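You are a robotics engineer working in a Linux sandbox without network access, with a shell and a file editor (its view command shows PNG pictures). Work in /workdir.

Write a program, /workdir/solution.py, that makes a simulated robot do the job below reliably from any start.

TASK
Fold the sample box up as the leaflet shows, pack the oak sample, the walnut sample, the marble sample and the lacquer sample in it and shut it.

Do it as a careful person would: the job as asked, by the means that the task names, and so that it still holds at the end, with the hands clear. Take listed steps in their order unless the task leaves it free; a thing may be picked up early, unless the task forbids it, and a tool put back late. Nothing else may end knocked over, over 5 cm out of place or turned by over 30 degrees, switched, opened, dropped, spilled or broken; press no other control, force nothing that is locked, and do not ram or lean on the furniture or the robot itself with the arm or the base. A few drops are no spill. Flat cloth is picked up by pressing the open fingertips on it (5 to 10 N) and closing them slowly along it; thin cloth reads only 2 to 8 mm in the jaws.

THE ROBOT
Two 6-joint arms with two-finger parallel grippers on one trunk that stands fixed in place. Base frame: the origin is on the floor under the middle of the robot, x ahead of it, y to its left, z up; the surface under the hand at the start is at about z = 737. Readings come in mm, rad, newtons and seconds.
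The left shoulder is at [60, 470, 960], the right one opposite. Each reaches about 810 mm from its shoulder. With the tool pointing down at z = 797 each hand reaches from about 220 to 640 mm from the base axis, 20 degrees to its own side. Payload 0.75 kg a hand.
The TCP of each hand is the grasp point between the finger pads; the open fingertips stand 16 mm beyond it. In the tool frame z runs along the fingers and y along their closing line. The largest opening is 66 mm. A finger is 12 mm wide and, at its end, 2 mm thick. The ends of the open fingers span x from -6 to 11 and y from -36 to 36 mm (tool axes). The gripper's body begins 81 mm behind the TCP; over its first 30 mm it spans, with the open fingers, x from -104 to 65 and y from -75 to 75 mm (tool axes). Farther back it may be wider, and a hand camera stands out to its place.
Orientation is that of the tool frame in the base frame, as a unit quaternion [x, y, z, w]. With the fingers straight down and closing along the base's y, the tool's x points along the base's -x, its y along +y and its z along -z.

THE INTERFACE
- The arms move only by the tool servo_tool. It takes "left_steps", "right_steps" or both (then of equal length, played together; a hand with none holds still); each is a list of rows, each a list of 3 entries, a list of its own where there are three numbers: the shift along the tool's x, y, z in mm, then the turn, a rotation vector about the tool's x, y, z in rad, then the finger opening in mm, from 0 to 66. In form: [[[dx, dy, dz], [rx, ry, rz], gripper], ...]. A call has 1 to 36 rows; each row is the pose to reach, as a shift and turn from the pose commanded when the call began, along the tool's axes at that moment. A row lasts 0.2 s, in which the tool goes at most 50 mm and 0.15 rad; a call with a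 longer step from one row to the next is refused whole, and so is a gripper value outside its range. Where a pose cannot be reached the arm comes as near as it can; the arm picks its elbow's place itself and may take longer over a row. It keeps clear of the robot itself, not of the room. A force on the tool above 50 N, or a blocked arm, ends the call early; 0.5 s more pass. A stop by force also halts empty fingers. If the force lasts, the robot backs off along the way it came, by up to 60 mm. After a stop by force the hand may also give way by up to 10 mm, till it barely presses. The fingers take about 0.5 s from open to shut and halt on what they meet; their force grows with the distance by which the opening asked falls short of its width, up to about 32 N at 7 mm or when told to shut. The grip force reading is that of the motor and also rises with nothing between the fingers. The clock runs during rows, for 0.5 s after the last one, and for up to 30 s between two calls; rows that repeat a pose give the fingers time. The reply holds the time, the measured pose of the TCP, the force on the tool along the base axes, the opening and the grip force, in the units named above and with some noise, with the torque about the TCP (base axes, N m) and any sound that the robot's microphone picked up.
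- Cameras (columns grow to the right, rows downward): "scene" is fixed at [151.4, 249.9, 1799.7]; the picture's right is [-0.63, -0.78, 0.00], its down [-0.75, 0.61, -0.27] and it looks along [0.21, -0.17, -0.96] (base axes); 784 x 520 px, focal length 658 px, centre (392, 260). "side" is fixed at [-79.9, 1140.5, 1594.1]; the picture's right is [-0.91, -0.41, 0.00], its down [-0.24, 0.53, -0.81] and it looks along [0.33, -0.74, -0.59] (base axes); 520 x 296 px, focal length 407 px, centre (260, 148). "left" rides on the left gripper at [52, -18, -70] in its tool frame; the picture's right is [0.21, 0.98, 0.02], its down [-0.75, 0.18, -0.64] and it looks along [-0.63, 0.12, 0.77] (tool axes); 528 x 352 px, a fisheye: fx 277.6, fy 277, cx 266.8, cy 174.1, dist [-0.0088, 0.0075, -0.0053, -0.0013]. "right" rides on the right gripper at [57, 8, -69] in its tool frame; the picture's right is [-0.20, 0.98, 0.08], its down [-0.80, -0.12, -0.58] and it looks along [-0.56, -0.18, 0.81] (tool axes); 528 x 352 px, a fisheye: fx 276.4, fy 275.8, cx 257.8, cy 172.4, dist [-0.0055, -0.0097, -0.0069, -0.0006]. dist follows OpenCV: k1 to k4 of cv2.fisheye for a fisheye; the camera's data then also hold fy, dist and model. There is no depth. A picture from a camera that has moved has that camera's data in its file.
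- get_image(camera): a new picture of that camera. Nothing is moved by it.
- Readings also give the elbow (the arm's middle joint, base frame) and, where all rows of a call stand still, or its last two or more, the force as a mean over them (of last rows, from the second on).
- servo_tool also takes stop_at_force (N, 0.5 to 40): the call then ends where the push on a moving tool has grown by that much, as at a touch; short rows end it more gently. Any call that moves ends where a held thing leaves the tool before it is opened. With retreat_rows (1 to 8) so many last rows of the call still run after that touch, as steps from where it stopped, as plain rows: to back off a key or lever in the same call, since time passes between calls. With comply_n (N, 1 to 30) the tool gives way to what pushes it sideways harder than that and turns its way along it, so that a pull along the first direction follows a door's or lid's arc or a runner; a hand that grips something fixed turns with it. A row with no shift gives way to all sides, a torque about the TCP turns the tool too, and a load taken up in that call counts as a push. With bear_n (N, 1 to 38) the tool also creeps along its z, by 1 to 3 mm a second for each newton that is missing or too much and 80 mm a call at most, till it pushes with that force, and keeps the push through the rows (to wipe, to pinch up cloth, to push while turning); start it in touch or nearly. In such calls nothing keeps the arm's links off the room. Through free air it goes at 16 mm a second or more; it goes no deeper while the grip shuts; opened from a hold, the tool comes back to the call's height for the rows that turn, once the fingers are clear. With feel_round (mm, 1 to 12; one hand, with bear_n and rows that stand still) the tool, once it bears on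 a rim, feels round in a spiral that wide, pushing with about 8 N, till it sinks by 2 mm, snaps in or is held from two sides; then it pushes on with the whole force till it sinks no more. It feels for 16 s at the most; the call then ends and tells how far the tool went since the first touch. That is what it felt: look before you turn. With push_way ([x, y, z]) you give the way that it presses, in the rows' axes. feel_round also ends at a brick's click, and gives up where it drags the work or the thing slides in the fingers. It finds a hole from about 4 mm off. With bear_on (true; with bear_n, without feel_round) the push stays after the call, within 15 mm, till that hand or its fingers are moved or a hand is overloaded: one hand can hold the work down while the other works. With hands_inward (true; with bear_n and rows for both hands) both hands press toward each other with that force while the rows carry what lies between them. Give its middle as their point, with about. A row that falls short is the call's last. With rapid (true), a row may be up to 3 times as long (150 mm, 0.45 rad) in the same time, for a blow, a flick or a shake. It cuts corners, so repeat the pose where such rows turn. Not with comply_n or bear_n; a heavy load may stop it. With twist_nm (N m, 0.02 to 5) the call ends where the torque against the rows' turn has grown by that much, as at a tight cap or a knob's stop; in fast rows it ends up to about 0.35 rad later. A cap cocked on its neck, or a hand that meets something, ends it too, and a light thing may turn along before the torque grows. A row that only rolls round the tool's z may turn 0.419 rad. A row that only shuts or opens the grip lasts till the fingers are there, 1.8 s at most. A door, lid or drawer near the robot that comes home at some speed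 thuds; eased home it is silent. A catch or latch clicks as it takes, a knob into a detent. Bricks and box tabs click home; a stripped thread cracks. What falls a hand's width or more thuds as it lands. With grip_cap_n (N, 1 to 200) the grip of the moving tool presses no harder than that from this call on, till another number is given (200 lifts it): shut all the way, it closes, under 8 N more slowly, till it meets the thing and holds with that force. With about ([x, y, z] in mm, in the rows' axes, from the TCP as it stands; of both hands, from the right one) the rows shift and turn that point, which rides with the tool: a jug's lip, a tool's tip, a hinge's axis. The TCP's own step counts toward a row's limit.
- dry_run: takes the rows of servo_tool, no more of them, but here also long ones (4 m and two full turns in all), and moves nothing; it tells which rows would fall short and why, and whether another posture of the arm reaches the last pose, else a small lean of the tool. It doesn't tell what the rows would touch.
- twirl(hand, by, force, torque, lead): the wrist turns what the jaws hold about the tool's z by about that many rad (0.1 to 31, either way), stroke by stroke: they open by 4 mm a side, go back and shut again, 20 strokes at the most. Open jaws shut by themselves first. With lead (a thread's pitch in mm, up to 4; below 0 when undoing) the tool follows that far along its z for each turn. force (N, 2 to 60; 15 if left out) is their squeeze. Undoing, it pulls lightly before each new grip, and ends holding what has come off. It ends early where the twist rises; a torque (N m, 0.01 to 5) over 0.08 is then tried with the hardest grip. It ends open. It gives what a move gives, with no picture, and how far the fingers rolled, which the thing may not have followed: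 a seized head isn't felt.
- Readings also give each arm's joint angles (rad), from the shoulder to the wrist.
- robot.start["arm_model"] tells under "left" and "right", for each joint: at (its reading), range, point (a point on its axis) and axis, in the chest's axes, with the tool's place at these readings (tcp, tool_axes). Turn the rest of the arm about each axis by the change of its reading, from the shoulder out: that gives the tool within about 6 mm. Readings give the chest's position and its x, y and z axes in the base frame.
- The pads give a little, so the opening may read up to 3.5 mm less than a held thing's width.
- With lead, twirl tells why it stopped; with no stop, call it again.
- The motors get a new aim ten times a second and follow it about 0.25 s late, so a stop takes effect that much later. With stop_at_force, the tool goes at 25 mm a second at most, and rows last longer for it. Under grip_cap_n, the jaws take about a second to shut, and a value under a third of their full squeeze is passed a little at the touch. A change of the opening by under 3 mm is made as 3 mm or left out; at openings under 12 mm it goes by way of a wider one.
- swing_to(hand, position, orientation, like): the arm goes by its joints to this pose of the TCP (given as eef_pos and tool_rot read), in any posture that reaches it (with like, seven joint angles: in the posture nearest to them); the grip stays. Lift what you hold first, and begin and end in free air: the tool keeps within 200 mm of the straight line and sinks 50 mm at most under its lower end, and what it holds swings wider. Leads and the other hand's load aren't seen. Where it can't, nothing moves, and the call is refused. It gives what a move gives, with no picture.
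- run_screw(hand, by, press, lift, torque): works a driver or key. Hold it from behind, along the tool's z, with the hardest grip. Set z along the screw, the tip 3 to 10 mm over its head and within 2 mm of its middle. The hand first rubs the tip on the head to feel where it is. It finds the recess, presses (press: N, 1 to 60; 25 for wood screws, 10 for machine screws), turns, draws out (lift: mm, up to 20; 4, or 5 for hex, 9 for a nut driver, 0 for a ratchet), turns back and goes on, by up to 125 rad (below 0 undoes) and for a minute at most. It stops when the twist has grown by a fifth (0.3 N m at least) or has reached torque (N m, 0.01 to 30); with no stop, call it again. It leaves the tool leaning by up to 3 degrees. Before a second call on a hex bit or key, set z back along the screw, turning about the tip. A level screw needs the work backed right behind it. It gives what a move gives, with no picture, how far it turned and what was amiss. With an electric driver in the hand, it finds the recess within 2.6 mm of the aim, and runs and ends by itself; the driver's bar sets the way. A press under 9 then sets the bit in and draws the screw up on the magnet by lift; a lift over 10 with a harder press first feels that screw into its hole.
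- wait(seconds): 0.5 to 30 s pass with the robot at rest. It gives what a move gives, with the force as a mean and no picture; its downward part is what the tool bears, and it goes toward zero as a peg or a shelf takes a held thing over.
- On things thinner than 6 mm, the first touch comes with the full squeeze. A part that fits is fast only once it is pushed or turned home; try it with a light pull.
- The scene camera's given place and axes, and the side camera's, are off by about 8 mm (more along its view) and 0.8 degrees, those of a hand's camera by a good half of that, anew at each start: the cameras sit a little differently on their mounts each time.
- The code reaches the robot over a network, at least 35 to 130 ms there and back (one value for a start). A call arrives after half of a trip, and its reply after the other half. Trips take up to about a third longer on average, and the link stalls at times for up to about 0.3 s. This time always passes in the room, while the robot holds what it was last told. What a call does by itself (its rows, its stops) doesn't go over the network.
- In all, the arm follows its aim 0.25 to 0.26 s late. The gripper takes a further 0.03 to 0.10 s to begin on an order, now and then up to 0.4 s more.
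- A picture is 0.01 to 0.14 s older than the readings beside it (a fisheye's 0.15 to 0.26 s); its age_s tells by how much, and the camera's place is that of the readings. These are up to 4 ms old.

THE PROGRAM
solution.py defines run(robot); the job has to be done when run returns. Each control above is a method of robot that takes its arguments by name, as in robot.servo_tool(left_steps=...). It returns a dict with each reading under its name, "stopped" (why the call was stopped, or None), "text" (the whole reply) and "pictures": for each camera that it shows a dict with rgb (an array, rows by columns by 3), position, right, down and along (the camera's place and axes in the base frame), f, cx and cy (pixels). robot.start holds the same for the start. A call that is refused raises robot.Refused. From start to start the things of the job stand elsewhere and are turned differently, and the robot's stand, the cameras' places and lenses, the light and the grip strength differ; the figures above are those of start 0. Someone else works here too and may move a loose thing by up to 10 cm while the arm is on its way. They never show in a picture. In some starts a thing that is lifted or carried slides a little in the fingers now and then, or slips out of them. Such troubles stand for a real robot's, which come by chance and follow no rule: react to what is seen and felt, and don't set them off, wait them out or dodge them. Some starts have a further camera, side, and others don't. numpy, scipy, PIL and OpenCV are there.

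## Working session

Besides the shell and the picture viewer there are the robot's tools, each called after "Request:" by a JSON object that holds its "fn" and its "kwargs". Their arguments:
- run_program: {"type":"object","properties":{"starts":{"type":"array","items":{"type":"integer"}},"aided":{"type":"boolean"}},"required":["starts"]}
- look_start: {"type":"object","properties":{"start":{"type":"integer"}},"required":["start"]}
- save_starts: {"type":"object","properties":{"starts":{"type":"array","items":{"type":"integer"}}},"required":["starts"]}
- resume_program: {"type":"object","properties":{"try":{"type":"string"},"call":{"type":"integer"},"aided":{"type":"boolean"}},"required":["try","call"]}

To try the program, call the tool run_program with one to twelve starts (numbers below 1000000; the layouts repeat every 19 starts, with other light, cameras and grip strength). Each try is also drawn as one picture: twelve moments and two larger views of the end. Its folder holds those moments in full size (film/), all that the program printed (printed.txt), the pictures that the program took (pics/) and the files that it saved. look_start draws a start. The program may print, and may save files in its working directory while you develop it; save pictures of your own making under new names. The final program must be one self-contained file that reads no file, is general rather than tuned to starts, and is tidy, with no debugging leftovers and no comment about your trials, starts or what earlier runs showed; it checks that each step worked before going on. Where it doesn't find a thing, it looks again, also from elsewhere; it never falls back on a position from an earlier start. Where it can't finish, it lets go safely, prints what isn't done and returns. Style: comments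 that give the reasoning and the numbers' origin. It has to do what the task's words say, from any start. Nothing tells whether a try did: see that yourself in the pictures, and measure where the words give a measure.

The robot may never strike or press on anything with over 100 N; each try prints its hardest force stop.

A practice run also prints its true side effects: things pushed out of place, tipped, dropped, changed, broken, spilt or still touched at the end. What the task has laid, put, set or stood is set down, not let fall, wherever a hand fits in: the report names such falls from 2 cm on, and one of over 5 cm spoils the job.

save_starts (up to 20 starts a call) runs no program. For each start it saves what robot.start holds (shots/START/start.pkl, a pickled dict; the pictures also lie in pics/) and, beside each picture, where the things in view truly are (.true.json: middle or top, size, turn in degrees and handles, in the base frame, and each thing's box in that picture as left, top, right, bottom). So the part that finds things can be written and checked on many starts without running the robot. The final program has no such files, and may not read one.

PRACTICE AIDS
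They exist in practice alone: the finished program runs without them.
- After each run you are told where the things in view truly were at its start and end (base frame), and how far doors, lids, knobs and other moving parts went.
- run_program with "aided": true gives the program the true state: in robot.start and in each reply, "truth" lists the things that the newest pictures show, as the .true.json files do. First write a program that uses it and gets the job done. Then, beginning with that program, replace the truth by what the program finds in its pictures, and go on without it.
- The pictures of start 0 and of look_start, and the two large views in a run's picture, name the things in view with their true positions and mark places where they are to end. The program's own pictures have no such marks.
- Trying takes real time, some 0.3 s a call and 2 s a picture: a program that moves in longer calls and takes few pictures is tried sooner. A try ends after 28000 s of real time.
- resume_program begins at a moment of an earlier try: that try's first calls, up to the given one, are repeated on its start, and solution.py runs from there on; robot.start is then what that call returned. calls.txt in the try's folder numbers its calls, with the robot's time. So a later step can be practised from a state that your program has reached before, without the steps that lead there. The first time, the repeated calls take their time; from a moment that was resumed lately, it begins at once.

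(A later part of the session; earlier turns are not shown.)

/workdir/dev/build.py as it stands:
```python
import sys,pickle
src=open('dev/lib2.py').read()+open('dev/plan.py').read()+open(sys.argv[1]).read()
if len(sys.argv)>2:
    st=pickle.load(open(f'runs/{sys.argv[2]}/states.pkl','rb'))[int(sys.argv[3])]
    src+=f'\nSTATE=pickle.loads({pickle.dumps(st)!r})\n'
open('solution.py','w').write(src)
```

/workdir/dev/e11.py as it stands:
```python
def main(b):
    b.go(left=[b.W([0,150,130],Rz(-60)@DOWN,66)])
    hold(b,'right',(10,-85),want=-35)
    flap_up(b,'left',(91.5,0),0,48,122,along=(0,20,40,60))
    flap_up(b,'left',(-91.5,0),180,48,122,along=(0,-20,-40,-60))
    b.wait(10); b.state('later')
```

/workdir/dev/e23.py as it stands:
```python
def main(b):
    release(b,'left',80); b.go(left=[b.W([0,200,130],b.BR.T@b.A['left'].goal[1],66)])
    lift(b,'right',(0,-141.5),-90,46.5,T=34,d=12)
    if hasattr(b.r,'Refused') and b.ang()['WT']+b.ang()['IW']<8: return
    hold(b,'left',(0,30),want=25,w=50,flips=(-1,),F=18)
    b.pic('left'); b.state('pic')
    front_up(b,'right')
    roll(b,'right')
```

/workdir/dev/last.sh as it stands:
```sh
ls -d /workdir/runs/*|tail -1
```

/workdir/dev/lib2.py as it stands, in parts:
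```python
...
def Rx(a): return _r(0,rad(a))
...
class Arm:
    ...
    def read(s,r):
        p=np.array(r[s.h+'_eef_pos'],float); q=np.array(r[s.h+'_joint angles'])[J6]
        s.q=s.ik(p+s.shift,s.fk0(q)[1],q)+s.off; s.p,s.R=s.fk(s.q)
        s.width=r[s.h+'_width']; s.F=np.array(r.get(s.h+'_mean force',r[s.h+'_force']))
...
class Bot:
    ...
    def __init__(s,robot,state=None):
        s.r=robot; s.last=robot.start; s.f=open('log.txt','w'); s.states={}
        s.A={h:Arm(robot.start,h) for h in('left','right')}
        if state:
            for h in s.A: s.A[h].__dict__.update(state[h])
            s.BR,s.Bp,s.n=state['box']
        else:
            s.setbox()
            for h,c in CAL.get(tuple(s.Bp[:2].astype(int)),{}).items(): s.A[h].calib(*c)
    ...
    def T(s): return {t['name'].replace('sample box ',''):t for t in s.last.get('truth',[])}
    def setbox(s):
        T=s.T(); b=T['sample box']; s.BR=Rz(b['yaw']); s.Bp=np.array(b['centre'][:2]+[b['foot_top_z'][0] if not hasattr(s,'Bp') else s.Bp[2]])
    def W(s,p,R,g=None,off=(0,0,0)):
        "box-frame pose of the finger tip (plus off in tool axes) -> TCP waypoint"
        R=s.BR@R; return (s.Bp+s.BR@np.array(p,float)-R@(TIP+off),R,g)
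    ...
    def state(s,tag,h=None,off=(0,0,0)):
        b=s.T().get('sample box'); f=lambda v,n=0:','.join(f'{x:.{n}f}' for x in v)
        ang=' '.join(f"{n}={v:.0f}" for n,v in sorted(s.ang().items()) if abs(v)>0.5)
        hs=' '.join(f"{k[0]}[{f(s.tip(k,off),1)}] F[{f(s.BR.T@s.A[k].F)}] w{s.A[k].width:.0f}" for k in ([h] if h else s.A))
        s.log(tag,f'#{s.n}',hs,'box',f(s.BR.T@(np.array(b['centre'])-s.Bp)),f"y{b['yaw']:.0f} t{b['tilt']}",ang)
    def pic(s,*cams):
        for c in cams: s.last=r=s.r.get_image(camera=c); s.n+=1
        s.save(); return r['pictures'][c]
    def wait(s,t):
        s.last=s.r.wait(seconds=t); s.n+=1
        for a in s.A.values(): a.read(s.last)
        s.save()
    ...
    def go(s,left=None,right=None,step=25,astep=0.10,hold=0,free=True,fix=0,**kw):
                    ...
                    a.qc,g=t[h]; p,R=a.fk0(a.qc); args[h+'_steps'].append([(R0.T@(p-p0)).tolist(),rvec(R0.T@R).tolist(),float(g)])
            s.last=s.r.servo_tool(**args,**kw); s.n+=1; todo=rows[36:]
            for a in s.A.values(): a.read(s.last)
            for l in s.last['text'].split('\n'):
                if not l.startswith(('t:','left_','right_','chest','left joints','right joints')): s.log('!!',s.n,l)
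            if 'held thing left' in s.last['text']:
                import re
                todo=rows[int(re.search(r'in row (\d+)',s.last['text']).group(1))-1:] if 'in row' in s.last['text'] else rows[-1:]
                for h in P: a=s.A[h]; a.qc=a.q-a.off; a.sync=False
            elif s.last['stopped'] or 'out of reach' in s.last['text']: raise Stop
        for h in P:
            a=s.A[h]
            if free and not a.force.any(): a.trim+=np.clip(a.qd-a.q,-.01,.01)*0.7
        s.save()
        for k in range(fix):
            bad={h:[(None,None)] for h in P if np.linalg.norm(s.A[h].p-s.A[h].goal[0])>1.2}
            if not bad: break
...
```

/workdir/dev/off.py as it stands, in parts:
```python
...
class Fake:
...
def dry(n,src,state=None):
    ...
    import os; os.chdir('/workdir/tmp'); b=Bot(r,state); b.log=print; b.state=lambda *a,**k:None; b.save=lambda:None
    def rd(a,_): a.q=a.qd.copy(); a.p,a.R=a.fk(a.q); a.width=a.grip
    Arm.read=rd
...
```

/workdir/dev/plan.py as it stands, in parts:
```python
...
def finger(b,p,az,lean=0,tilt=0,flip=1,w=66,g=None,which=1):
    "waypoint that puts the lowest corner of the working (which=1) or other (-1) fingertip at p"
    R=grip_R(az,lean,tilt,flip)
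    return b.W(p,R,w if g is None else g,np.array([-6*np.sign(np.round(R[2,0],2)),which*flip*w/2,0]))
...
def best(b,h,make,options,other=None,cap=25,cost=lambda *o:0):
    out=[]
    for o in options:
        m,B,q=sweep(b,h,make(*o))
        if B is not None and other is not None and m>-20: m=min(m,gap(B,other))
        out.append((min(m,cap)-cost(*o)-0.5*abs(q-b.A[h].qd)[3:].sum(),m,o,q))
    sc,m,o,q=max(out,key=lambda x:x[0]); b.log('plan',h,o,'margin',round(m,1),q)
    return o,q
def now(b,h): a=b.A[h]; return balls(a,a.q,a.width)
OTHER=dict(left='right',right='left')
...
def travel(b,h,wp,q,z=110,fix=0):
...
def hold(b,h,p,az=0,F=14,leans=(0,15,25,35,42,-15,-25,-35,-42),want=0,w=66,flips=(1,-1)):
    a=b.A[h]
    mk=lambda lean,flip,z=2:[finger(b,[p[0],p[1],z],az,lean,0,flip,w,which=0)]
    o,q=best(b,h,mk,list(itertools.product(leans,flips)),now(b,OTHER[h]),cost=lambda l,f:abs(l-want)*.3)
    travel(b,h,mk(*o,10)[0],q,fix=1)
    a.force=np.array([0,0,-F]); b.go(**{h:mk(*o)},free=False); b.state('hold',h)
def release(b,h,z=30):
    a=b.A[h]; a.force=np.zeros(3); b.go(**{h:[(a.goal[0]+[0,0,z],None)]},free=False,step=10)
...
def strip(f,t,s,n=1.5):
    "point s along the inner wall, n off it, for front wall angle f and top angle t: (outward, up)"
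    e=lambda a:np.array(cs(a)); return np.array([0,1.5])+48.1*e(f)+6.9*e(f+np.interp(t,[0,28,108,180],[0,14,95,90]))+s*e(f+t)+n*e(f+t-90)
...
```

```bash
cd /workdir; sed -i 's/T=34/T=30/' dev/e23.py; python dev/off.py 4 dev/e23.py 032_start4 143 2>&1 | head -8; sed -i 's/def rd(a,_): a.q=a.qd.copy(); a.p,a.R=a.fk(a.q); a.width=a.grip/def rd(a,_): a.q=a.qd.copy(); a.p,a.R=a.fk(a.q); a.width=a.grip if a.grip or not a.force.any() else 54/' dev/off.py;  python dev/off.py 4 dev/e23.py 032_start4 143 2>&1 | head -8; python dev/build.py dev/e23.py 032_start4 143
```

```text
plan right (0, -1) margin -99 [0.862 1.026 0.936 0.    1.18  0.757]
UNREACHABLE right [425.346 -17.493 748.265] [ 0.894  1.209  0.568 -0.014  1.447  0.795]
Traceback (most recent call last):
  File "/workdir/dev/off.py", line 25, in <module>
    dry(int(sys.argv[1]),'/workdir/'+sys.argv[2],pickle.load(open(f'/workdir/runs/{sys.argv[3]}/states.pkl','rb'))[int(sys.argv[4])] if len(sys.argv)>3 else None)
    ~~~^^^^^^^^^^^^^^^^^^^^^^^^^^^^^^^^^^^^^^^^^^^^^^^^^^^^^^^^^^^^^^^^^^^^^^^^^^^^^^^^^^^^^^^^^^^^^^^^^^^^^^^^^^^^^^^^^^^^^^^^^^^^^^^^^^^^^^^^^^^^^^^^^^^^^^^^^^^
  File "/workdir/dev/off.py", line 23, in dry
    g=dict(globals()); exec(open(src).read(),g); g['main'](b); print('calls',b.n)
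plan right (0, -1) margin -99 [0.862 1.026 0.936 0.    1.18  0.757]
UNREACHABLE right [426.961 -32.859 753.337] [ 0.893  1.2    0.577 -0.065  1.503  0.8  ]
Traceback (most recent call last):
  File "/workdir/dev/off.py", line 25, in <module>
    dry(int(sys.argv[1]),'/workdir/'+sys.argv[2],pickle.load(open(f'/workdir/runs/{sys.argv[3]}/states.pkl','rb'))[int(sys.argv[4])] if len(sys.argv)>3 else None)
    ~~~^^^^^^^^^^^^^^^^^^^^^^^^^^^^^^^^^^^^^^^^^^^^^^^^^^^^^^^^^^^^^^^^^^^^^^^^^^^^^^^^^^^^^^^^^^^^^^^^^^^^^^^^^^^^^^^^^^^^^^^^^^^^^^^^^^^^^^^^^^^^^^^^^^^^^^^^^^^
  File "/workdir/dev/off.py", line 23, in dry
    g=dict(globals()); exec(open(src).read(),g); g['main'](b); print('calls',b.n)
```

```bash
cd /workdir; python - <<'E'
s=open('dev/off.py').read()
s=s.replace("    def rd(a,_)","    if state:\n        t=b.T()['sample box']; t['centre']=list(b.Bp); t['yaw']=np.degrees(np.arctan2(b.BR[1,0],b.BR[0,0]))\n    def rd(a,_)")
open('dev/off.py','w').write(s)
E
python dev/off.py 4 dev/e23.py 032_start4 143 2>&1 | head -8
```

```text
plan right (0, -1) margin 18.5 [0.792 0.733 1.536 0.    0.873 0.844]
plan left (25, -1) margin 48.0 [0.751 0.773 1.533 0.584 0.627 1.827]
plan right (0, -20, -1) margin -22.8 [0.672 0.608 1.799 0.507 0.556 0.315]
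plan right (0, -1) margin 14.4 [0.663 0.477 1.805 0.305 0.709 0.498]
calls 174
```

Request:
{"fn": "resume_program", "kwargs": {"try": "032_start4", "call": 143, "aided": true}}

```text
start 4: the program ran to its end; ended at 519 s after 39 calls; force stops 0; side effects: sample box is still touched; picture: runs/035_start4/film.png
truly, at the start (base frame, mm): sample box middle [411.0, 119.0, 733.0], turned 6.0 degrees; oak sample middle [558.0, -128.0, 740.0], turned 19.0 degrees; sample box inside top [411.0, 120.0, 734.0], turned 6.0 degrees; walnut sample middle [422.0, -217.0, 740.0], turned -43.0 degrees; marble sample middle [517.0, -280.0, 740.0], turned -156.0 degrees; lacquer sample middle [331.0, -157.0, 740.0], turned 121.0 degrees; sample box left front ear middle [309.0, -6.0, 733.0], turned to -0.0 degrees (shut 90.0, open 0.0); sample box left side middle [296.0, 105.0, 733.0], turned to 0.0 degrees (shut 90.0, open 0.0); sample box front wall middle [424.0, 8.0, 733.0], turned to -0.0 degrees (shut 90.0, open 0.0); sample box wall top middle [427.0, -19.0, 733.0], turned to -0.0 degrees (shut 90.0, open 0.0); sample box inner wall middle [430.0, -45.0, 733.0], turned to 0.0 degrees (shut 90.0, open 0.0); sample box left back ear middle [284.0, 215.0, 733.0], turned to 0.0 degrees (shut 90.0, open 0.0); sample box back wall middle [399.0, 229.0, 733.0], turned to -0.0 degrees (shut 90.0, open 0.0); sample box right front ear middle [539.0, 20.0, 733.0], turned to -0.0 degrees (shut 90.0, open 0.0); sample box right side middle [526.0, 132.0, 733.0], turned to 0.0 degrees (shut 90.0, open 0.0); sample box left lid wing middle [281.0, 325.0, 733.0], turned to 0.0 degrees (shut 90.0, open 0.0)
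truly, at the end (base frame, mm): sample box middle [409.0, 34.0, 733.0], turned -3.0 degrees; oak sample middle [598.0, -196.0, 740.0], turned 20.0 degrees; sample box inside top [409.0, 36.0, 734.0], turned -3.0 degrees; walnut sample middle [422.0, -217.0, 740.0], turned -43.0 degrees; marble sample middle [517.0, -280.0, 740.0], turned -156.0 degrees; lacquer sample middle [327.0, -249.0, 740.0], turned 121.0 degrees; sample box inner wall middle [404.0, -68.0, 794.0], turned to 60.5 degrees (shut 90.0, open 0.0); sample box wall top middle [403.0, -83.0, 774.0], turned to 21.0 degrees (shut 90.0, open 0.0); sample box back wall middle [414.0, 145.0, 733.0], turned to 0.0 degrees (shut 90.0, open 0.0); sample box left back ear middle [345.0, 127.0, 759.0], turned to 76.6 degrees (shut 90.0, open 0.0); sample box front wall middle [404.0, -67.0, 752.0], turned to 51.9 degrees (shut 90.0, open 0.0); sample box right back ear middle [480.0, 119.0, 759.0], turned to 79.6 degrees (shut 90.0, open 0.0); sample box left side middle [315.0, 38.0, 757.0], turned to 83.5 degrees (shut 90.0, open 0.0); sample box left front ear middle [339.0, -50.0, 760.0], turned to 82.3 degrees (shut 90.0, open 0.0); sample box right side middle [502.0, 29.0, 757.0], turned to 85.3 degrees (shut 90.0, open 0.0); sample box right front ear middle [469.0, -54.0, 759.0], turned to 87.3 degrees (shut 90.0, open 0.0)
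truly, parts that move: sample box left front ear turns from 90 (shut) to 0 (open) degrees: -0 at the start, -0 to 105.3 on the way, 82.3 at the end; sample box left side turns from 90 (shut) to 0 (open) degrees: 0 at the start, 0 to 85.2 on the way, 83.5 at the end; sample box front wall turns from 90 (shut) to 0 (open) degrees: -0 at the start, -0 to 93 on the way, 51.9 at the end; sample box wall top turns from 90 (shut) to 0 (open) degrees: -0 at the start, -0 to 42.7 on the way, 21 at the end; sample box inner wall turns from 90 (shut) to 0 (open) degrees: 0 at the start, 0 to 118.5 on the way, 60.5 at the end; sample box left back ear turns from 90 (shut) to 0 (open) degrees: 0 at the start, 0 to 76.7 on the way, 76.6 at the end; sample box back wall turns from 90 (shut) to 0 (open) degrees: -0 at the start, -0 to -0 on the way, 0 at the end; sample box right front ear turns from 90 (shut) to 0 (open) degrees: -0 at the start, -0 to 106.9 on the way, 87.3 at the end
```

```bash
cd /workdir; grep -v ^plan $(dev/last.sh)/log.txt | sed -E 's/ F\[[^]]*\]//; s/ t0 / /; s/ [LR]BE=[0-9-]*//g'
```

```text
sync right [-0.57  -0.769  1.382] [-0.68  -1.173 -1.628]
shut d12 #151 r[-2.2,-132.1,2.5] w56 box 1,-1,2 y-3 LFE=82 RFE=87
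tilt #153 r[0.3,-129.2,3.1] w54 box 3,2,2 y-3 IW=17 LFE=82 LS=80 RFE=87 RS=80 WT=20
open #154 r[1.5,-126.1,8.4] w66 box 4,5,2 y-3 IW=4 LFE=82 RFE=87 WT=6
hold #158 l[-2.0,26.2,2.6] w50 box 1,-1,2 y-3 IW=4 LFE=82 LS=80 RFE=87 RS=80 WT=6
pic #159 l[-2.0,26.2,2.6] w50 r[1.9,-168.8,47.2] F[-0,-1,-4] w66 box 1,-1,2 y-3 IW=4 LFE=82 LS=80 RFE=87 RS=80 WT=6
to -170,39 #161 r[-1.2,-173.0,36.1] w66 box 0,0,2 y-3 FW=12 IW=12 LFE=82 LS=80 RFE=87 RS=80 WT=16
to -99,84 #162 r[-1.0,-99.0,84.6] w66 box 0,0,2 y-3 FW=57 IW=17 LFE=82 LS=80 RFE=87 RS=80 WT=38
to -59,82 #163 r[-0.8,-57.3,83.1] w66 box 0,0,2 y-3 FW=89 IW=14 LFE=92 LS=79 RFE=92 RS=80 WT=33
back #164 r[-0.3,-159.4,114.9] w66 box 1,0,2 y-3 FW=42 IW=7 LFE=82 LS=79 RFE=87 RS=80 WT=18
to -144,67,50 #167 r[2.6,-143.2,69.6] w51 box 0,0,2 y-3 FW=43 IW=9 LFE=82 LS=79 RFE=87 RS=80 WT=22
to -119,81,50 #168 r[2.1,-117.8,81.4] w51 box 0,0,2 y-3 FW=59 IW=9 LFE=82 LS=79 RFE=87 RS=80 WT=22
to -86,83,50 #169 r[2.1,-84.3,84.5] w51 box 0,0,2 y-3 FW=79 IW=10 LFE=87 LS=79 RFE=87 RS=80 WT=26
to -58,70,50 #170 r[2.1,-56.4,72.8] w51 box 0,0,2 y-3 FW=92 IW=16 LFE=101 LS=79 RFE=102 RS=80 WT=39
to -48,53,50 #171 r[2.4,-49.1,59.9] w50 box 0,0,2 y-3 FW=93 IW=36 LFE=105 LS=80 RFE=107 RS=80 WT=43
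to -50,43,40 #173 r[3.1,-48.7,55.1] w39 box -0,1,2 y-3 FW=93 IW=47 LFE=105 LS=81 RFE=107 RS=81 WT=41
to -53,35,37 #174 r[3.7,-49.0,53.0] w36 box 1,1,2 y-3 FW=92 IW=56 LFE=104 LS=82 RFE=105 RS=82 WT=36
to -57,29,32 #176 r[3.6,-50.2,50.9] w35 box 1,1,2 y-3 FW=92 IW=69 LFE=103 LS=82 RFE=104 RS=82 WT=28
to -63,24,26 #177 r[4.2,-52.6,49.0] w32 box 1,1,2 y-3 FW=92 IW=86 LFE=100 LS=82 RFE=101 RS=83 WT=18
to -70,21,19 #178 r[4.4,-57.0,47.3] w28 box 1,1,2 y-3 FW=91 IW=102 LFE=96 LS=83 RFE=97 RS=83 WT=8
pinch #179 r[5.6,-72.9,46.1] w12 box 2,2,2 y-3 FW=91 IW=118 LFE=91 LS=85 RFE=91 RS=85 WT=22
open #180 r[6.6,-57.5,45.6] w40 box 2,2,2 y-3 FW=86 IW=89 LFE=89 LS=85 RFE=89 RS=85 WT=27
up #181 r[0.7,-61.4,89.9] w40 box 2,2,2 y-3 FW=52 IW=61 LFE=82 LS=84 RFE=87 RS=85 WT=21
```

```bash
cd /workdir; cat >> dev/plan.py <<'E'
def roll(b,h,S=33):
    a=b.A[h]; b.setbox()
    def chord(t):
        r,z=strip(92,t,S)+[1,3]; d=np.array([1.5-r,z-20]); return r,z,np.hypot(*d),-np.degrees(np.arctan2(d[1],d[0]))
    path=[(80,62,62,-36)]+[tuple(strip(f,t,S,n))+(62,-36) for f,t,n in((45,20,3),(58,25,3),(75,30,3),(90,45,3),(92,70,3),(92,95,3))]+[chord(t) for t in(105,120,135,150,165,180)]
    P=lambda r,z,w,t,o,g=None:finger(b,[0,-86.5-r,z],-90,o[0],t,o[1],w,g,-1)
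    mk=lambda *o:[P(*p,o) for p in path]
    o,q=best(b,h,mk,list(itertools.product((0,10,-10),(1,-1))),now(b,OTHER[h]),cost=lambda l,f:abs(l)*.6)
    w=mk(*o); travel(b,h,w[0],q,fix=1,z=125); off=lambda:np.array([0,-o[1]*a.width/2,0])
    for i,(x,p) in enumerate(zip(w[1:],path[1:])):
        if i==4: a.force=b.BR@[0,2,-6]
        b.go(**{h:[x]},free=False,step=5,grip_cap_n=200); b.state('to %.0f,%.0f,%.0f,%.0f'%(-86.5-p[0],*p[1:]),h,off())
    b.go(**{h:[P(*p,o,0)]},free=False,step=5,hold=3); b.state('pinch',h,off())
    a.force=np.array([0,0,-15.]); b.go(**{h:[P(*p,o,0)]},free=False,step=5,hold=3); b.state('press',h,off()); b.pic('left')
    b.wait(12); a.force=np.zeros(3)
    b.go(**{h:[P(*p,o,40)]},free=False,step=5,hold=3); b.state('open',h,off())
    b.go(**{h:[P(-8.4,90,10,0,o,40)]}); b.state('up',h,off()); b.pic('left')
E
cat > dev/e23.py <<'E'
def main(b):
    roll(b,'right')
E
python dev/off.py 4 dev/e23.py 035_start4 164 2>&1 | head -8; python dev/build.py dev/e23.py 035_start4 164
```

```text
plan right (0, -1) margin -15.4 [ 0.508  0.515  1.994  1.144  0.579 -0.414]
calls 182
```

Request:
{"fn": "resume_program", "kwargs": {"try": "035_start4", "call": 164, "aided": true}}

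```text
start 4: the program ran to its end; ended at 543 s after 24 calls; force stops 0; side effects: none; picture: runs/036_start4/film.png
truly, at the start (base frame, mm): sample box middle [411.0, 119.0, 733.0], turned 6.0 degrees; oak sample middle [558.0, -128.0, 740.0], turned 19.0 degrees; sample box inside top [411.0, 120.0, 734.0], turned 6.0 degrees; walnut sample middle [422.0, -217.0, 740.0], turned -43.0 degrees; marble sample middle [517.0, -280.0, 740.0], turned -156.0 degrees; lacquer sample middle [331.0, -157.0, 740.0], turned 121.0 degrees; sample box left front ear middle [309.0, -6.0, 733.0], turned to -0.0 degrees (shut 90.0, open 0.0); sample box left side middle [296.0, 105.0, 733.0], turned to 0.0 degrees (shut 90.0, open 0.0); sample box front wall middle [424.0, 8.0, 733.0], turned to -0.0 degrees (shut 90.0, open 0.0); sample box wall top middle [427.0, -19.0, 733.0], turned to -0.0 degrees (shut 90.0, open 0.0); sample box inner wall middle [430.0, -45.0, 733.0], turned to 0.0 degrees (shut 90.0, open 0.0); sample box left back ear middle [284.0, 215.0, 733.0], turned to 0.0 degrees (shut 90.0, open 0.0); sample box back wall middle [399.0, 229.0, 733.0], turned to -0.0 degrees (shut 90.0, open 0.0); sample box right front ear middle [539.0, 20.0, 733.0], turned to -0.0 degrees (shut 90.0, open 0.0); sample box right side middle [526.0, 132.0, 733.0], turned to 0.0 degrees (shut 90.0, open 0.0); sample box left lid wing middle [281.0, 325.0, 733.0], turned to 0.0 degrees (shut 90.0, open 0.0)
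truly, at the end (base frame, mm): sample box middle [407.0, 31.0, 733.0], turned -3.0 degrees; oak sample middle [598.0, -196.0, 740.0], turned 20.0 degrees; sample box inside top [407.0, 33.0, 734.0], turned -3.0 degrees; walnut sample middle [422.0, -217.0, 740.0], turned -43.0 degrees; marble sample middle [517.0, -280.0, 740.0], turned -156.0 degrees; lacquer sample middle [327.0, -249.0, 740.0], turned 121.0 degrees; sample box inner wall middle [402.0, -64.0, 786.0], turned to 73.7 degrees (shut 90.0, open 0.0); sample box back wall middle [412.0, 142.0, 733.0], turned to -0.0 degrees (shut 90.0, open 0.0); sample box right back ear middle [477.0, 116.0, 758.0], turned to 79.3 degrees (shut 90.0, open 0.0); sample box left back ear middle [343.0, 124.0, 759.0], turned to 76.3 degrees (shut 90.0, open 0.0); sample box wall top middle [401.0, -85.0, 774.0], turned to 31.1 degrees (shut 90.0, open 0.0); sample box right side middle [499.0, 27.0, 757.0], turned to 87.8 degrees (shut 90.0, open 0.0); sample box left side middle [313.0, 36.0, 757.0], turned to 83.5 degrees (shut 90.0, open 0.0); sample box front wall middle [402.0, -70.0, 752.0], turned to 51.9 degrees (shut 90.0, open 0.0); sample box right front ear middle [466.0, -56.0, 758.0], turned to 87.3 degrees (shut 90.0, open 0.0); sample box left front ear middle [338.0, -53.0, 760.0], turned to 82.3 degrees (shut 90.0, open 0.0)
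truly, parts that move: sample box left front ear turns from 90 (shut) to 0 (open) degrees: -0 at the start, -0 to 97.2 on the way, 82.3 at the end; sample box left side turns from 90 (shut) to 0 (open) degrees: 0 at the start, 0 to 87.8 on the way, 83.5 at the end; sample box front wall turns from 90 (shut) to 0 (open) degrees: -0 at the start, -0 to 91.7 on the way, 51.9 at the end; sample box wall top turns from 90 (shut) to 0 (open) degrees: -0 at the start, -0 to 56.9 on the way, 31.1 at the end; sample box inner wall turns from 90 (shut) to 0 (open) degrees: 0 at the start, 0 to 125 on the way, 73.7 at the end; sample box left back ear turns from 90 (shut) to 0 (open) degrees: 0 at the start, 0 to 76.7 on the way, 76.3 at the end; sample box back wall turns from 90 (shut) to 0 (open) degrees: -0 at the start, -0 to 0.1 on the way, -0 at the end; sample box right front ear turns from 90 (shut) to 0 (open) degrees: -0 at the start, -0 to 98.1 on the way, 87.3 at the end
```

```bash
cd /workdir; grep -v ^plan $(dev/last.sh)/log.txt | sed -E 's/ F\[[^]]*\]//; s/ t0 / /; s/ [LR]BE=[0-9-]*//g'
```

```text
to -141,70,62,-36 #167 r[0.7,-140.1,70.7] w62 box 0,0,2 y-3 FW=45 IW=7 LFE=82 LS=79 RFE=87 RS=80 WT=18
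to -121,81,62,-36 #168 r[0.7,-120.6,82.1] w62 box 0,0,2 y-3 FW=58 IW=7 LFE=82 LS=79 RFE=87 RS=80 WT=18
to -93,88,62,-36 #169 r[-0.0,-92.4,88.4] w62 box 0,0,2 y-3 FW=75 IW=8 LFE=86 LS=79 RFE=87 RS=80 WT=22
to -62,81,62,-36 #170 r[0.5,-62.3,81.7] w62 box 0,0,2 y-3 FW=91 IW=11 LFE=95 LS=79 RFE=96 RS=80 WT=28
to -48,66,62,-36 #171 r[0.6,-50.0,65.9] w62 box 0,0,2 y-3 FW=92 IW=34 LFE=97 LS=79 RFE=98 RS=80 WT=36
to -45,49,62,-36 #172 r[1.5,-46.6,52.8] w62 box -0,1,2 y-3 FW=92 IW=63 LFE=96 LS=80 RFE=97 RS=80 WT=31
!! 173 stopped in row 2 (right hand): the held thing left the tool; the commanded pose is now the measured one
to -47,44,47,-30 #174 r[2.0,-45.9,46.2] w48 box -0,1,2 y-3 FW=91 IW=72 LFE=94 LS=82 RFE=95 RS=82 WT=33
to -50,36,41,-22 #175 r[2.4,-45.3,45.4] w41 box 1,5,2 y-3 FW=90 IW=81 LFE=92 LS=83 RFE=92 RS=83 WT=28
to -55,29,34,-15 #176 r[2.1,-48.2,41.5] w35 box 0,10,2 y-3 FW=88 IW=90 LFE=89 LS=84 RFE=89 RS=84 WT=32
!! 177 stopped in row 2 (right hand): the held thing left the tool; the commanded pose is now the measured one
to -62,24,26,-8 #178 r[1.6,-53.4,37.7] w26 box 0,10,2 y-3 FW=88 IW=101 LFE=89 LS=85 RFE=89 RS=85 WT=33
!! 179 stopped in row 2 (right hand): the held thing left the tool; the commanded pose is now the measured one
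to -70,20,18,-1 #180 r[1.3,-60.7,35.1] w20 box -0,8,2 y-3 FW=89 IW=115 LFE=90 LS=86 RFE=90 RS=86 WT=31
to -79,19,9,4 #181 r[1.5,-66.7,33.5] w14 box -0,7,2 y-3 FW=90 IW=125 LFE=90 LS=87 RFE=90 RS=87 WT=35
pinch #182 r[1.9,-68.2,33.6] w12 box -0,8,2 y-3 FW=90 IW=125 LFE=90 LS=87 RFE=90 RS=87 WT=42
press #183 r[2.1,-69.1,33.5] w10 box -0,8,2 y-3 FW=90 IW=125 LFE=90 LS=87 RFE=90 RS=87 WT=45
open #186 r[0.4,-57.3,23.9] w40 box -0,6,2 y-3 FW=88 IW=105 LFE=89 LS=88 RFE=89 RS=88 WT=45
up #187 r[2.8,-58.3,105.0] w40 box 0,-1,2 y-3 FW=52 IW=74 LFE=82 LS=84 RFE=87 RS=88 WT=31
```

```bash
cd /workdir; sed -i 's/a.qc=a.q-a.off; a.sync=False/a.qc=a.q-a.off+a.lead(a.q,0*a.side); a.sync=False/' dev/lib2.py
python - <<'E'
s=open('dev/plan.py').read()
s=s.replace("def roll(b,h,S=33)","def roll(b,h,S=37)").replace("d=np.array([1.5-r,z-20])","d=np.array([1.5-r,z-16])")
s=s.replace("""    a.force=np.array([0,0,-15.]); b.go(**{h:[P(*p,o,0)]},free=False,step=5,hold=3); b.state('press',h,off()); b.pic('left')
    b.wait(12); a.force""","""    b.wait(10)
    for g in(14,0,14):
        a.force=np.array([0,0,-16.]); b.go(**{h:[P(*p,o,g)]},free=False,step=5,hold=3); b.state('press',h,off())
    b.pic('left'); a.force""")
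open('dev/plan.py','w').write(s)
E
python dev/build.py dev/e23.py 035_start4 164
```

```text
(no output)
```

Request:
{"fn": "resume_program", "kwargs": {"try": "035_start4", "call": 164, "aided": true}}

```text
start 4: the program ran to its end; ended at 544 s after 26 calls; force stops 0; side effects: none; picture: runs/037_start4/film.png
truly, at the start (base frame, mm): sample box middle [411.0, 119.0, 733.0], turned 6.0 degrees; oak sample middle [558.0, -128.0, 740.0], turned 19.0 degrees; sample box inside top [411.0, 120.0, 734.0], turned 6.0 degrees; walnut sample middle [422.0, -217.0, 740.0], turned -43.0 degrees; marble sample middle [517.0, -280.0, 740.0], turned -156.0 degrees; lacquer sample middle [331.0, -157.0, 740.0], turned 121.0 degrees; sample box left front ear middle [309.0, -6.0, 733.0], turned to -0.0 degrees (shut 90.0, open 0.0); sample box left side middle [296.0, 105.0, 733.0], turned to 0.0 degrees (shut 90.0, open 0.0); sample box front wall middle [424.0, 8.0, 733.0], turned to -0.0 degrees (shut 90.0, open 0.0); sample box wall top middle [427.0, -19.0, 733.0], turned to -0.0 degrees (shut 90.0, open 0.0); sample box inner wall middle [430.0, -45.0, 733.0], turned to 0.0 degrees (shut 90.0, open 0.0); sample box left back ear middle [284.0, 215.0, 733.0], turned to 0.0 degrees (shut 90.0, open 0.0); sample box back wall middle [399.0, 229.0, 733.0], turned to -0.0 degrees (shut 90.0, open 0.0); sample box right front ear middle [539.0, 20.0, 733.0], turned to -0.0 degrees (shut 90.0, open 0.0); sample box right side middle [526.0, 132.0, 733.0], turned to 0.0 degrees (shut 90.0, open 0.0); sample box left lid wing middle [281.0, 325.0, 733.0], turned to 0.0 degrees (shut 90.0, open 0.0)
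truly, at the end (base frame, mm): sample box middle [408.0, 35.0, 733.0], turned -3.0 degrees; oak sample middle [598.0, -196.0, 740.0], turned 20.0 degrees; sample box inside top [408.0, 37.0, 734.0], turned -3.0 degrees; walnut sample middle [422.0, -217.0, 740.0], turned -43.0 degrees; marble sample middle [517.0, -280.0, 740.0], turned -156.0 degrees; lacquer sample middle [327.0, -249.0, 740.0], turned 121.0 degrees; sample box inner wall middle [403.0, -60.0, 787.0], turned to 71.0 degrees (shut 90.0, open 0.0); sample box wall top middle [402.0, -81.0, 774.0], turned to 33.0 degrees (shut 90.0, open 0.0); sample box back wall middle [414.0, 146.0, 733.0], turned to 0.0 degrees (shut 90.0, open 0.0); sample box front wall middle [403.0, -66.0, 752.0], turned to 51.9 degrees (shut 90.0, open 0.0); sample box left back ear middle [345.0, 128.0, 759.0], turned to 76.3 degrees (shut 90.0, open 0.0); sample box right back ear middle [479.0, 120.0, 758.0], turned to 79.3 degrees (shut 90.0, open 0.0); sample box left side middle [314.0, 40.0, 757.0], turned to 83.5 degrees (shut 90.0, open 0.0); sample box left front ear middle [338.0, -49.0, 760.0], turned to 82.3 degrees (shut 90.0, open 0.0); sample box right side middle [500.0, 30.0, 757.0], turned to 87.9 degrees (shut 90.0, open 0.0); sample box right front ear middle [467.0, -53.0, 758.0], turned to 87.3 degrees (shut 90.0, open 0.0)
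truly, parts that move: sample box left front ear turns from 90 (shut) to 0 (open) degrees: -0 at the start, -0 to 97.2 on the way, 82.3 at the end; sample box left side turns from 90 (shut) to 0 (open) degrees: 0 at the start, 0 to 87.9 on the way, 83.5 at the end; sample box front wall turns from 90 (shut) to 0 (open) degrees: -0 at the start, -0 to 91.7 on the way, 51.9 at the end; sample box wall top turns from 90 (shut) to 0 (open) degrees: -0 at the start, -0 to 58.9 on the way, 33 at the end; sample box inner wall turns from 90 (shut) to 0 (open) degrees: 0 at the start, 0 to 122 on the way, 71 at the end; sample box left back ear turns from 90 (shut) to 0 (open) degrees: 0 at the start, 0 to 76.6 on the way, 76.3 at the end; sample box back wall turns from 90 (shut) to 0 (open) degrees: -0 at the start, -0 to -0 on the way, 0 at the end; sample box right front ear turns from 90 (shut) to 0 (open) degrees: -0 at the start, -0 to 98 on the way, 87.3 at the end
```

```bash
cd /workdir; grep -v ^plan $(dev/last.sh)/log.txt | sed -E 's/ F\[[^]]*\]//; s/ t0 / /; s/ [LR]BE=[0-9-]*//g' | tail -n +4
```

```text
to -59,84,62,-36 #170 r[0.4,-59.1,85.0] w62 box 0,0,2 y-3 FW=91 IW=11 LFE=95 LS=79 RFE=95 RS=80 WT=28
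to -45,67,62,-36 #171 r[0.4,-45.5,67.3] w63 box 0,0,2 y-3 FW=92 IW=34 LFE=97 LS=80 RFE=98 RS=80 WT=37
to -41,49,62,-36 #172 r[1.1,-42.7,52.1] w62 box 0,0,2 y-3 FW=91 IW=65 LFE=95 LS=80 RFE=96 RS=80 WT=30
!! 173 stopped in row 2 (right hand): the held thing left the tool; the commanded pose is now the measured one
to -43,43,52,-31 #174 r[1.2,-43.8,42.8] w51 box -0,1,2 y-3 FW=91 IW=77 LFE=94 LS=82 RFE=94 RS=82 WT=32
!! 175 stopped in row 2 (right hand): the held thing left the tool; the commanded pose is now the measured one
to -47,33,45,-23 #176 r[1.7,-46.7,34.1] w44 box -0,1,2 y-3 FW=91 IW=91 LFE=93 LS=83 RFE=93 RS=83 WT=32
!! 177 stopped in row 2 (right hand): the held thing left the tool; the commanded pose is now the measured one
to -53,26,37,-16 #178 r[1.6,-52.6,26.6] w37 box 1,1,2 y-3 FW=89 IW=103 LFE=90 LS=84 RFE=90 RS=84 WT=34
to -60,20,28,-8 #179 r[1.5,-58.6,22.1] w29 box 1,2,2 y-3 FW=89 IW=109 LFE=90 LS=85 RFE=90 RS=85 WT=37
to -69,16,19,-1 #180 r[1.3,-65.5,18.2] w21 box 1,2,2 y-3 FW=89 IW=115 LFE=90 LS=86 RFE=90 RS=86 WT=44
to -79,15,9,4 #181 r[1.4,-74.6,16.7] w11 box 1,3,2 y-3 FW=90 IW=122 LFE=90 LS=88 RFE=90 RS=88 WT=54
pinch #182 r[1.3,-77.0,16.0] w8 box 1,3,2 y-3 FW=91 IW=122 LFE=90 LS=88 RFE=90 RS=88 WT=57
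press #184 r[-3.4,-78.7,3.0] w12 box -1,-2,2 y-3 FW=90 IW=120 LFE=90 LS=88 RFE=90 RS=88 WT=56
press #185 r[-3.2,-81.1,3.0] w8 box -1,-1,2 y-3 FW=91 IW=121 LFE=90 LS=88 RFE=90 RS=88 WT=58
press #186 r[-3.2,-79.3,2.9] w14 box -1,-0,2 y-3 FW=91 IW=121 LFE=90 LS=88 RFE=90 RS=88 WT=58
open #188 r[-1.8,-67.2,2.9] w40 box 0,12,2 y-3 FW=90 IW=120 LFE=90 LS=88 RFE=90 RS=88 WT=59
up #189 r[0.2,-62.3,87.5] w40 box 1,3,2 y-3 FW=52 IW=71 LFE=82 LS=84 RFE=87 RS=88 WT=33
```

```bash
cd /workdir; cat >> dev/plan.py <<'E'
def press_top(b,h):
    a=b.A[h]; k=OTHER[h]; release(b,h,75); b.setbox()
    mk=lambda x,lean,flip,z=54:[finger(b,[x,-79,z],0,lean,0,flip,14,which=0)]
    o,q=best(b,h,mk,list(itertools.product((50,65,-50,-65),(20,28,35,42),(1,-1))),now(b,k),cost=lambda x,l,f:l*.3+abs(x)*.2)
    travel(b,h,mk(*o,64)[0],q,fix=1,z=85); b.state('above',h)
    b.go(**{k:[(None,None,11)]},free=False,hold=3); b.state('loose',k)
    for F in(8,16,24,32):
        a.force=np.array([0,0,-F]); b.go(**{h:mk(*o)},free=False,hold=2); b.state(f'press{F}',h)
    release(b,h,20); b.A[k].force=np.zeros(3); b.go(**{k:[(None,None,40)]},free=False,hold=3); release(b,k,70); b.state('free',k)
E
cat > dev/e23.py <<'E'
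def main(b):
    press_top(b,'left'); b.pic('left','right')
E
python dev/off.py 4 dev/e23.py 037_start4 182 2>&1 | head -8; python dev/build.py dev/e23.py 037_start4 182
```

```text
plan left (-50, 28, -1) margin -27.4 [0.952 0.78  1.324 0.471 0.7   2.159]
calls 192
```

Request:
{"fn": "resume_program", "kwargs": {"try": "037_start4", "call": 182, "aided": true}}

```text
start 4: the program ran to its end; ended at 530 s after 2 calls; force stops 0; side effects: sample box front is still touched; sample box inner is still touched; picture: runs/038_start4/film.png
truly, at the start (base frame, mm): sample box middle [411.0, 119.0, 733.0], turned 6.0 degrees; oak sample middle [558.0, -128.0, 740.0], turned 19.0 degrees; sample box inside top [411.0, 120.0, 734.0], turned 6.0 degrees; walnut sample middle [422.0, -217.0, 740.0], turned -43.0 degrees; marble sample middle [517.0, -280.0, 740.0], turned -156.0 degrees; lacquer sample middle [331.0, -157.0, 740.0], turned 121.0 degrees; sample box left front ear middle [309.0, -6.0, 733.0], turned to -0.0 degrees (shut 90.0, open 0.0); sample box left side middle [296.0, 105.0, 733.0], turned to 0.0 degrees (shut 90.0, open 0.0); sample box front wall middle [424.0, 8.0, 733.0], turned to -0.0 degrees (shut 90.0, open 0.0); sample box wall top middle [427.0, -19.0, 733.0], turned to -0.0 degrees (shut 90.0, open 0.0); sample box inner wall middle [430.0, -45.0, 733.0], turned to 0.0 degrees (shut 90.0, open 0.0); sample box left back ear middle [284.0, 215.0, 733.0], turned to 0.0 degrees (shut 90.0, open 0.0); sample box back wall middle [399.0, 229.0, 733.0], turned to -0.0 degrees (shut 90.0, open 0.0); sample box right front ear middle [539.0, 20.0, 733.0], turned to -0.0 degrees (shut 90.0, open 0.0); sample box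 right side middle [526.0, 132.0, 733.0], turned to 0.0 degrees (shut 90.0, open 0.0); sample box left lid wing middle [281.0, 325.0, 733.0], turned to 0.0 degrees (shut 90.0, open 0.0)
truly, at the end (base frame, mm): sample box middle [417.0, 25.0, 733.0], turned -4.0 degrees; oak sample middle [598.0, -196.0, 740.0], turned 20.0 degrees; sample box inside top [417.0, 27.0, 734.0], turned -4.0 degrees; walnut sample middle [422.0, -217.0, 740.0], turned -43.0 degrees; marble sample middle [517.0, -280.0, 740.0], turned -156.0 degrees; lacquer sample middle [327.0, -249.0, 740.0], turned 121.0 degrees; sample box inner wall middle [411.0, -55.0, 760.0], turned to 120.2 degrees (shut 90.0, open 0.0); sample box front wall middle [411.0, -61.0, 757.0], turned to 90.5 degrees (shut 90.0, open 0.0); sample box wall top middle [411.0, -58.0, 782.0], turned to 59.3 degrees (shut 90.0, open 0.0); sample box right front ear middle [474.0, -62.0, 758.0], turned to 90.0 degrees (shut 90.0, open 0.0); sample box left front ear middle [348.0, -54.0, 758.0], turned to 90.0 degrees (shut 90.0, open 0.0); sample box right side middle [509.0, 19.0, 757.0], turned to 87.9 degrees (shut 90.0, open 0.0); sample box left side middle [324.0, 31.0, 757.0], turned to 87.8 degrees (shut 90.0, open 0.0); sample box left back ear middle [356.0, 119.0, 758.0], turned to 76.6 degrees (shut 90.0, open 0.0); sample box right back ear middle [488.0, 109.0, 758.0], turned to 79.6 degrees (shut 90.0, open 0.0); sample box back wall middle [424.0, 136.0, 733.0], turned to 0.0 degrees (shut 90.0, open 0.0)
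truly, parts that move: sample box left front ear turns from 90 (shut) to 0 (open) degrees: -0 at the start, -0 to 97.2 on the way, 90 at the end; sample box left side turns from 90 (shut) to 0 (open) degrees: 0 at the start, 0 to 87.8 on the way, 87.8 at the end; sample box front wall turns from 90 (shut) to 0 (open) degrees: -0 at the start, -0 to 91.7 on the way, 90.5 at the end; sample box wall top turns from 90 (shut) to 0 (open) degrees: -0 at the start, -0 to 59.3 on the way, 59.3 at the end; sample box inner wall turns from 90 (shut) to 0 (open) degrees: 0 at the start, 0 to 122 on the way, 120.2 at the end; sample box left back ear turns from 90 (shut) to 0 (open) degrees: 0 at the start, 0 to 76.6 on the way, 76.6 at the end; sample box back wall turns from 90 (shut) to 0 (open) degrees: -0 at the start, -0 to -0 on the way, 0 at the end; sample box right front ear turns from 90 (shut) to 0 (open) degrees: -0 at the start, -0 to 98 on the way, 90 at the end
```

```bash
cd /workdir; grep -v ^plan $(dev/last.sh)/log.txt | sed -E 's/ F\[[^]]*\]//; s/ t0 / /; s/ [LR]BE=[0-9-]*//g'
```

```text
!! 184 left hand out of reach, approached as far as the arm can: row 4 (row 4: the arm would meet the other arm; short by 7.0 mm and 0.0 rad)
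```

```bash
cd /workdir; python - <<'E'
s=open('dev/plan.py').read()
i=s.rindex("    for i,(x,p) in enumerate(zip(w[1:],path[1:])):"); j=s.index("def press_top")
s=s[:i]+'''    for i,(x,p) in enumerate(zip(w[1:],path[1:])):
        if i==4: a.force=b.BR@[0,2,-6]
        if i==8: k=OTHER[h]; release(b,k,20); b.go(**{k:[b.W([0,100,75],b.BR.T@b.A[k].goal[1]),b.W([0,200,110],b.BR.T@b.A[k].goal[1])]})
        b.go(**{h:[x]},free=False,step=5,grip_cap_n=200); b.state('to %.0f,%.0f,%.0f,%.0f'%(-86.5-p[0],*p[1:]),h,off())
    b.go(**{h:[P(*p,o,0)]},free=False,step=5,hold=3); b.state('pinch',h,off())
def rock(b,h):
    a=b.A[h]; b.setbox(); p0,R0=a.p.copy(),a.R.copy(); c=b.Bp+b.BR@[0,-88,49]; a.force=np.array([0,0,-12.])
    for t in(6,12,18,24,12,0):
        S=b.BR@Rx(-t)@b.BR.T; b.go(**{h:[(c+S@(p0-c),S@R0,0)]},free=False,astep=.05,hold=1); b.state(f'rock {t}',h)
    a.force=np.zeros(3); b.go(**{h:[(None,None,40)]},free=False,hold=3); b.state('open',h); release(b,h,70); b.state('free',h)
'''+s[j:]
open('dev/plan.py','w').write(s)
E
cat > dev/e23.py <<'E'
def main(b):
    release(b,'left',20); hold(b,'left',(0,60),want=35,w=40,flips=(-1,),F=16)
    roll(b,'right'); rock(b,'right'); b.pic('left','right')
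E
python dev/off.py 4 dev/e23.py 035_start4 164 2>&1 | head -8; python dev/build.py dev/e23.py 035_start4 164
```

```text
plan left (35, -1) margin 48.0 [0.629 0.732 1.71  1.03  0.595 1.299]
plan right (0, -1) margin 32.7 [ 0.508  0.515  1.994  1.144  0.579 -0.414]
UNREACHABLE right [401.437 -55.059 761.69 ] [ 0.93   1.195  0.591 -0.133  1.668  0.99 ]
Traceback (most recent call last):
  File "/workdir/dev/off.py", line 27, in <module>
    dry(int(sys.argv[1]),'/workdir/'+sys.argv[2],pickle.load(open(f'/workdir/runs/{sys.argv[3]}/states.pkl','rb'))[int(sys.argv[4])] if len(sys.argv)>3 else None)
    ~~~^^^^^^^^^^^^^^^^^^^^^^^^^^^^^^^^^^^^^^^^^^^^^^^^^^^^^^^^^^^^^^^^^^^^^^^^^^^^^^^^^^^^^^^^^^^^^^^^^^^^^^^^^^^^^^^^^^^^^^^^^^^^^^^^^^^^^^^^^^^^^^^^^^^^^^^^^^^
  File "/workdir/dev/off.py", line 25, in dry
```

Request:
{"fn": "resume_program", "kwargs": {"try": "035_start4", "call": 164, "aided": true}}

```text
start 4: the program ran to its end; ended at 544 s after 30 calls; force stops 0; side effects: sample box front is still touched; sample box inner is still touched; picture: runs/039_start4/film.png
truly, at the start (base frame, mm): sample box middle [411.0, 119.0, 733.0], turned 6.0 degrees; oak sample middle [558.0, -128.0, 740.0], turned 19.0 degrees; sample box inside top [411.0, 120.0, 734.0], turned 6.0 degrees; walnut sample middle [422.0, -217.0, 740.0], turned -43.0 degrees; marble sample middle [517.0, -280.0, 740.0], turned -156.0 degrees; lacquer sample middle [331.0, -157.0, 740.0], turned 121.0 degrees; sample box left front ear middle [309.0, -6.0, 733.0], turned to -0.0 degrees (shut 90.0, open 0.0); sample box left side middle [296.0, 105.0, 733.0], turned to 0.0 degrees (shut 90.0, open 0.0); sample box front wall middle [424.0, 8.0, 733.0], turned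 to -0.0 degrees (shut 90.0, open 0.0); sample box wall top middle [427.0, -19.0, 733.0], turned to -0.0 degrees (shut 90.0, open 0.0); sample box inner wall middle [430.0, -45.0, 733.0], turned to 0.0 degrees (shut 90.0, open 0.0); sample box left back ear middle [284.0, 215.0, 733.0], turned to 0.0 degrees (shut 90.0, open 0.0); sample box back wall middle [399.0, 229.0, 733.0], turned to -0.0 degrees (shut 90.0, open 0.0); sample box right front ear middle [539.0, 20.0, 733.0], turned to -0.0 degrees (shut 90.0, open 0.0); sample box right side middle [526.0, 132.0, 733.0], turned to 0.0 degrees (shut 90.0, open 0.0); sample box left lid wing middle [281.0, 325.0, 733.0], turned to 0.0 degrees (shut 90.0, open 0.0)
truly, at the end (base frame, mm): sample box middle [406.0, 35.0, 733.0], turned -3.0 degrees; oak sample middle [598.0, -196.0, 740.0], turned 20.0 degrees; sample box inside top [406.0, 36.0, 735.0], turned -3.0 degrees; walnut sample middle [422.0, -217.0, 740.0], turned -43.0 degrees; marble sample middle [517.0, -280.0, 740.0], turned -156.0 degrees; lacquer sample middle [327.0, -249.0, 740.0], turned 121.0 degrees; sample box inner wall middle [402.0, -45.0, 760.0], turned to 104.2 degrees (shut 90.0, open 0.0); sample box front wall middle [402.0, -52.0, 758.0], turned to 90.6 degrees (shut 90.0, open 0.0); sample box wall top middle [402.0, -48.0, 782.0], turned to 76.2 degrees (shut 90.0, open 0.0); sample box left front ear middle [339.0, -45.0, 758.0], turned to 90.0 degrees (shut 90.0, open 0.0); sample box right front ear middle [464.0, -52.0, 758.0], turned to 90.0 degrees (shut 90.0, open 0.0); sample box lid middle [417.0, 251.0, 733.0], turned to -0.0 degrees (shut 90.0, open 0.0); sample box left side middle [314.0, 39.0, 757.0], turned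 to 88.5 degrees (shut 90.0, open 0.0); sample box right side middle [498.0, 30.0, 757.0], turned to 88.5 degrees (shut 90.0, open 0.0); sample box back wall middle [411.0, 145.0, 733.0], turned to 0.4 degrees (shut 90.0, open 0.0); sample box left lid wing middle [312.0, 259.0, 733.0], turned to 0.0 degrees (shut 90.0, open 0.0)
truly, parts that move: sample box left front ear turns from 90 (shut) to 0 (open) degrees: -0 at the start, -0 to 97 on the way, 90 at the end; sample box left side turns from 90 (shut) to 0 (open) degrees: 0 at the start, 0 to 88.5 on the way, 88.5 at the end; sample box front wall turns from 90 (shut) to 0 (open) degrees: -0 at the start, -0 to 91.7 on the way, 90.6 at the end; sample box wall top turns from 90 (shut) to 0 (open) degrees: -0 at the start, -0 to 76.2 on the way, 76.2 at the end; sample box inner wall turns from 90 (shut) to 0 (open) degrees: 0 at the start, 0 to 123.9 on the way, 104.2 at the end; sample box left back ear turns from 90 (shut) to 0 (open) degrees: 0 at the start, 0 to 76.6 on the way, 72.9 at the end; sample box back wall turns from 90 (shut) to 0 (open) degrees: -0 at the start, -0.7 to 0.4 on the way, 0.4 at the end; sample box right front ear turns from 90 (shut) to 0 (open) degrees: -0 at the start, -0 to 97.8 on the way, 90 at the end
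```

```bash
cd /workdir; grep -v ^plan $(dev/last.sh)/log.txt | sed -E 's/ F\[[^]]*\]//; s/ t0 / /; s/ [LR]BE=[0-9-]*//g' | tail -n +6
```

```text
to -45,67,62,-36 #175 r[0.8,-47.1,65.8] w62 box 1,-1,2 y-3 FW=92 IW=37 LFE=97 LS=79 RFE=98 RS=80 WT=36
to -41,49,62,-36 #176 r[2.0,-44.5,52.8] w62 box 1,-1,2 y-3 FW=91 IW=67 LFE=95 LS=80 RFE=96 RS=80 WT=27
!! 177 stopped in row 2 (right hand): the held thing left the tool; the commanded pose is now the measured one
to -43,43,52,-31 #178 r[2.3,-45.1,45.0] w53 box 1,-1,2 y-3 FW=91 IW=80 LFE=94 LS=81 RFE=94 RS=81 WT=26
to -47,33,45,-23 #179 r[3.2,-46.6,38.9] w45 box 2,0,2 y-3 FW=91 IW=92 LFE=92 LS=82 RFE=92 RS=82 WT=22
!! 180 stopped in row 1 (right hand): the held thing left the tool; the commanded pose is now the measured one
!! 183 stopped in row 2 (right hand): the held thing left the tool; the commanded pose is now the measured one
!! 184 stopped in row 1 (right hand): the held thing left the tool; the commanded pose is now the measured one
to -53,26,37,-16 #185 r[3.5,-50.9,28.8] w38 box 3,3,2 y-2 FW=91 IW=102 LFE=92 LS=84 RFE=92 RS=84 WT=32
!! 186 stopped in row 2 (right hand): the held thing left the tool; the commanded pose is now the measured one
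!! 187 stopped in row 1 (right hand): the held thing left the tool; the commanded pose is now the measured one
to -60,20,28,-8 #188 r[3.6,-58.7,22.3] w27 box 3,3,2 y-2 FW=89 IW=114 LFE=90 LS=86 RFE=90 RS=86 WT=35
!! 189 stopped in row 2 (right hand): the held thing left the tool; the commanded pose is now the measured one
to -69,16,19,-1 #190 r[1.3,-66.0,17.0] w19 box 2,3,2 y-3 FW=90 IW=122 LFE=90 LS=87 RFE=90 RS=87 WT=41
to -79,15,9,4 #191 r[-0.5,-74.6,14.8] w12 box 1,2,2 y-3 t1 BW=-1 FW=91 IW=124 LFE=90 LS=87 RFE=90 RS=87 WT=50
pinch #192 r[-0.6,-77.2,14.2] w8 box 1,3,2 y-3 FW=91 IW=122 LFE=90 LS=88 RFE=90 RS=88 WT=57
rock 6 #193 r[-1.2,-85.2,14.1] w10 box 0,0,2 y-3 FW=90 IW=114 LFE=90 LS=88 RFE=90 RS=88 WT=66
rock 12 #194 r[-1.3,-86.6,14.9] w13 box 0,0,2 y-3 FW=91 IW=104 LFE=90 LS=88 RFE=90 RS=88 WT=76
UNREACHABLE right [399.782 -54.113 760.932] [ 0.941  1.24   0.509 -0.153  1.73   0.985]
```

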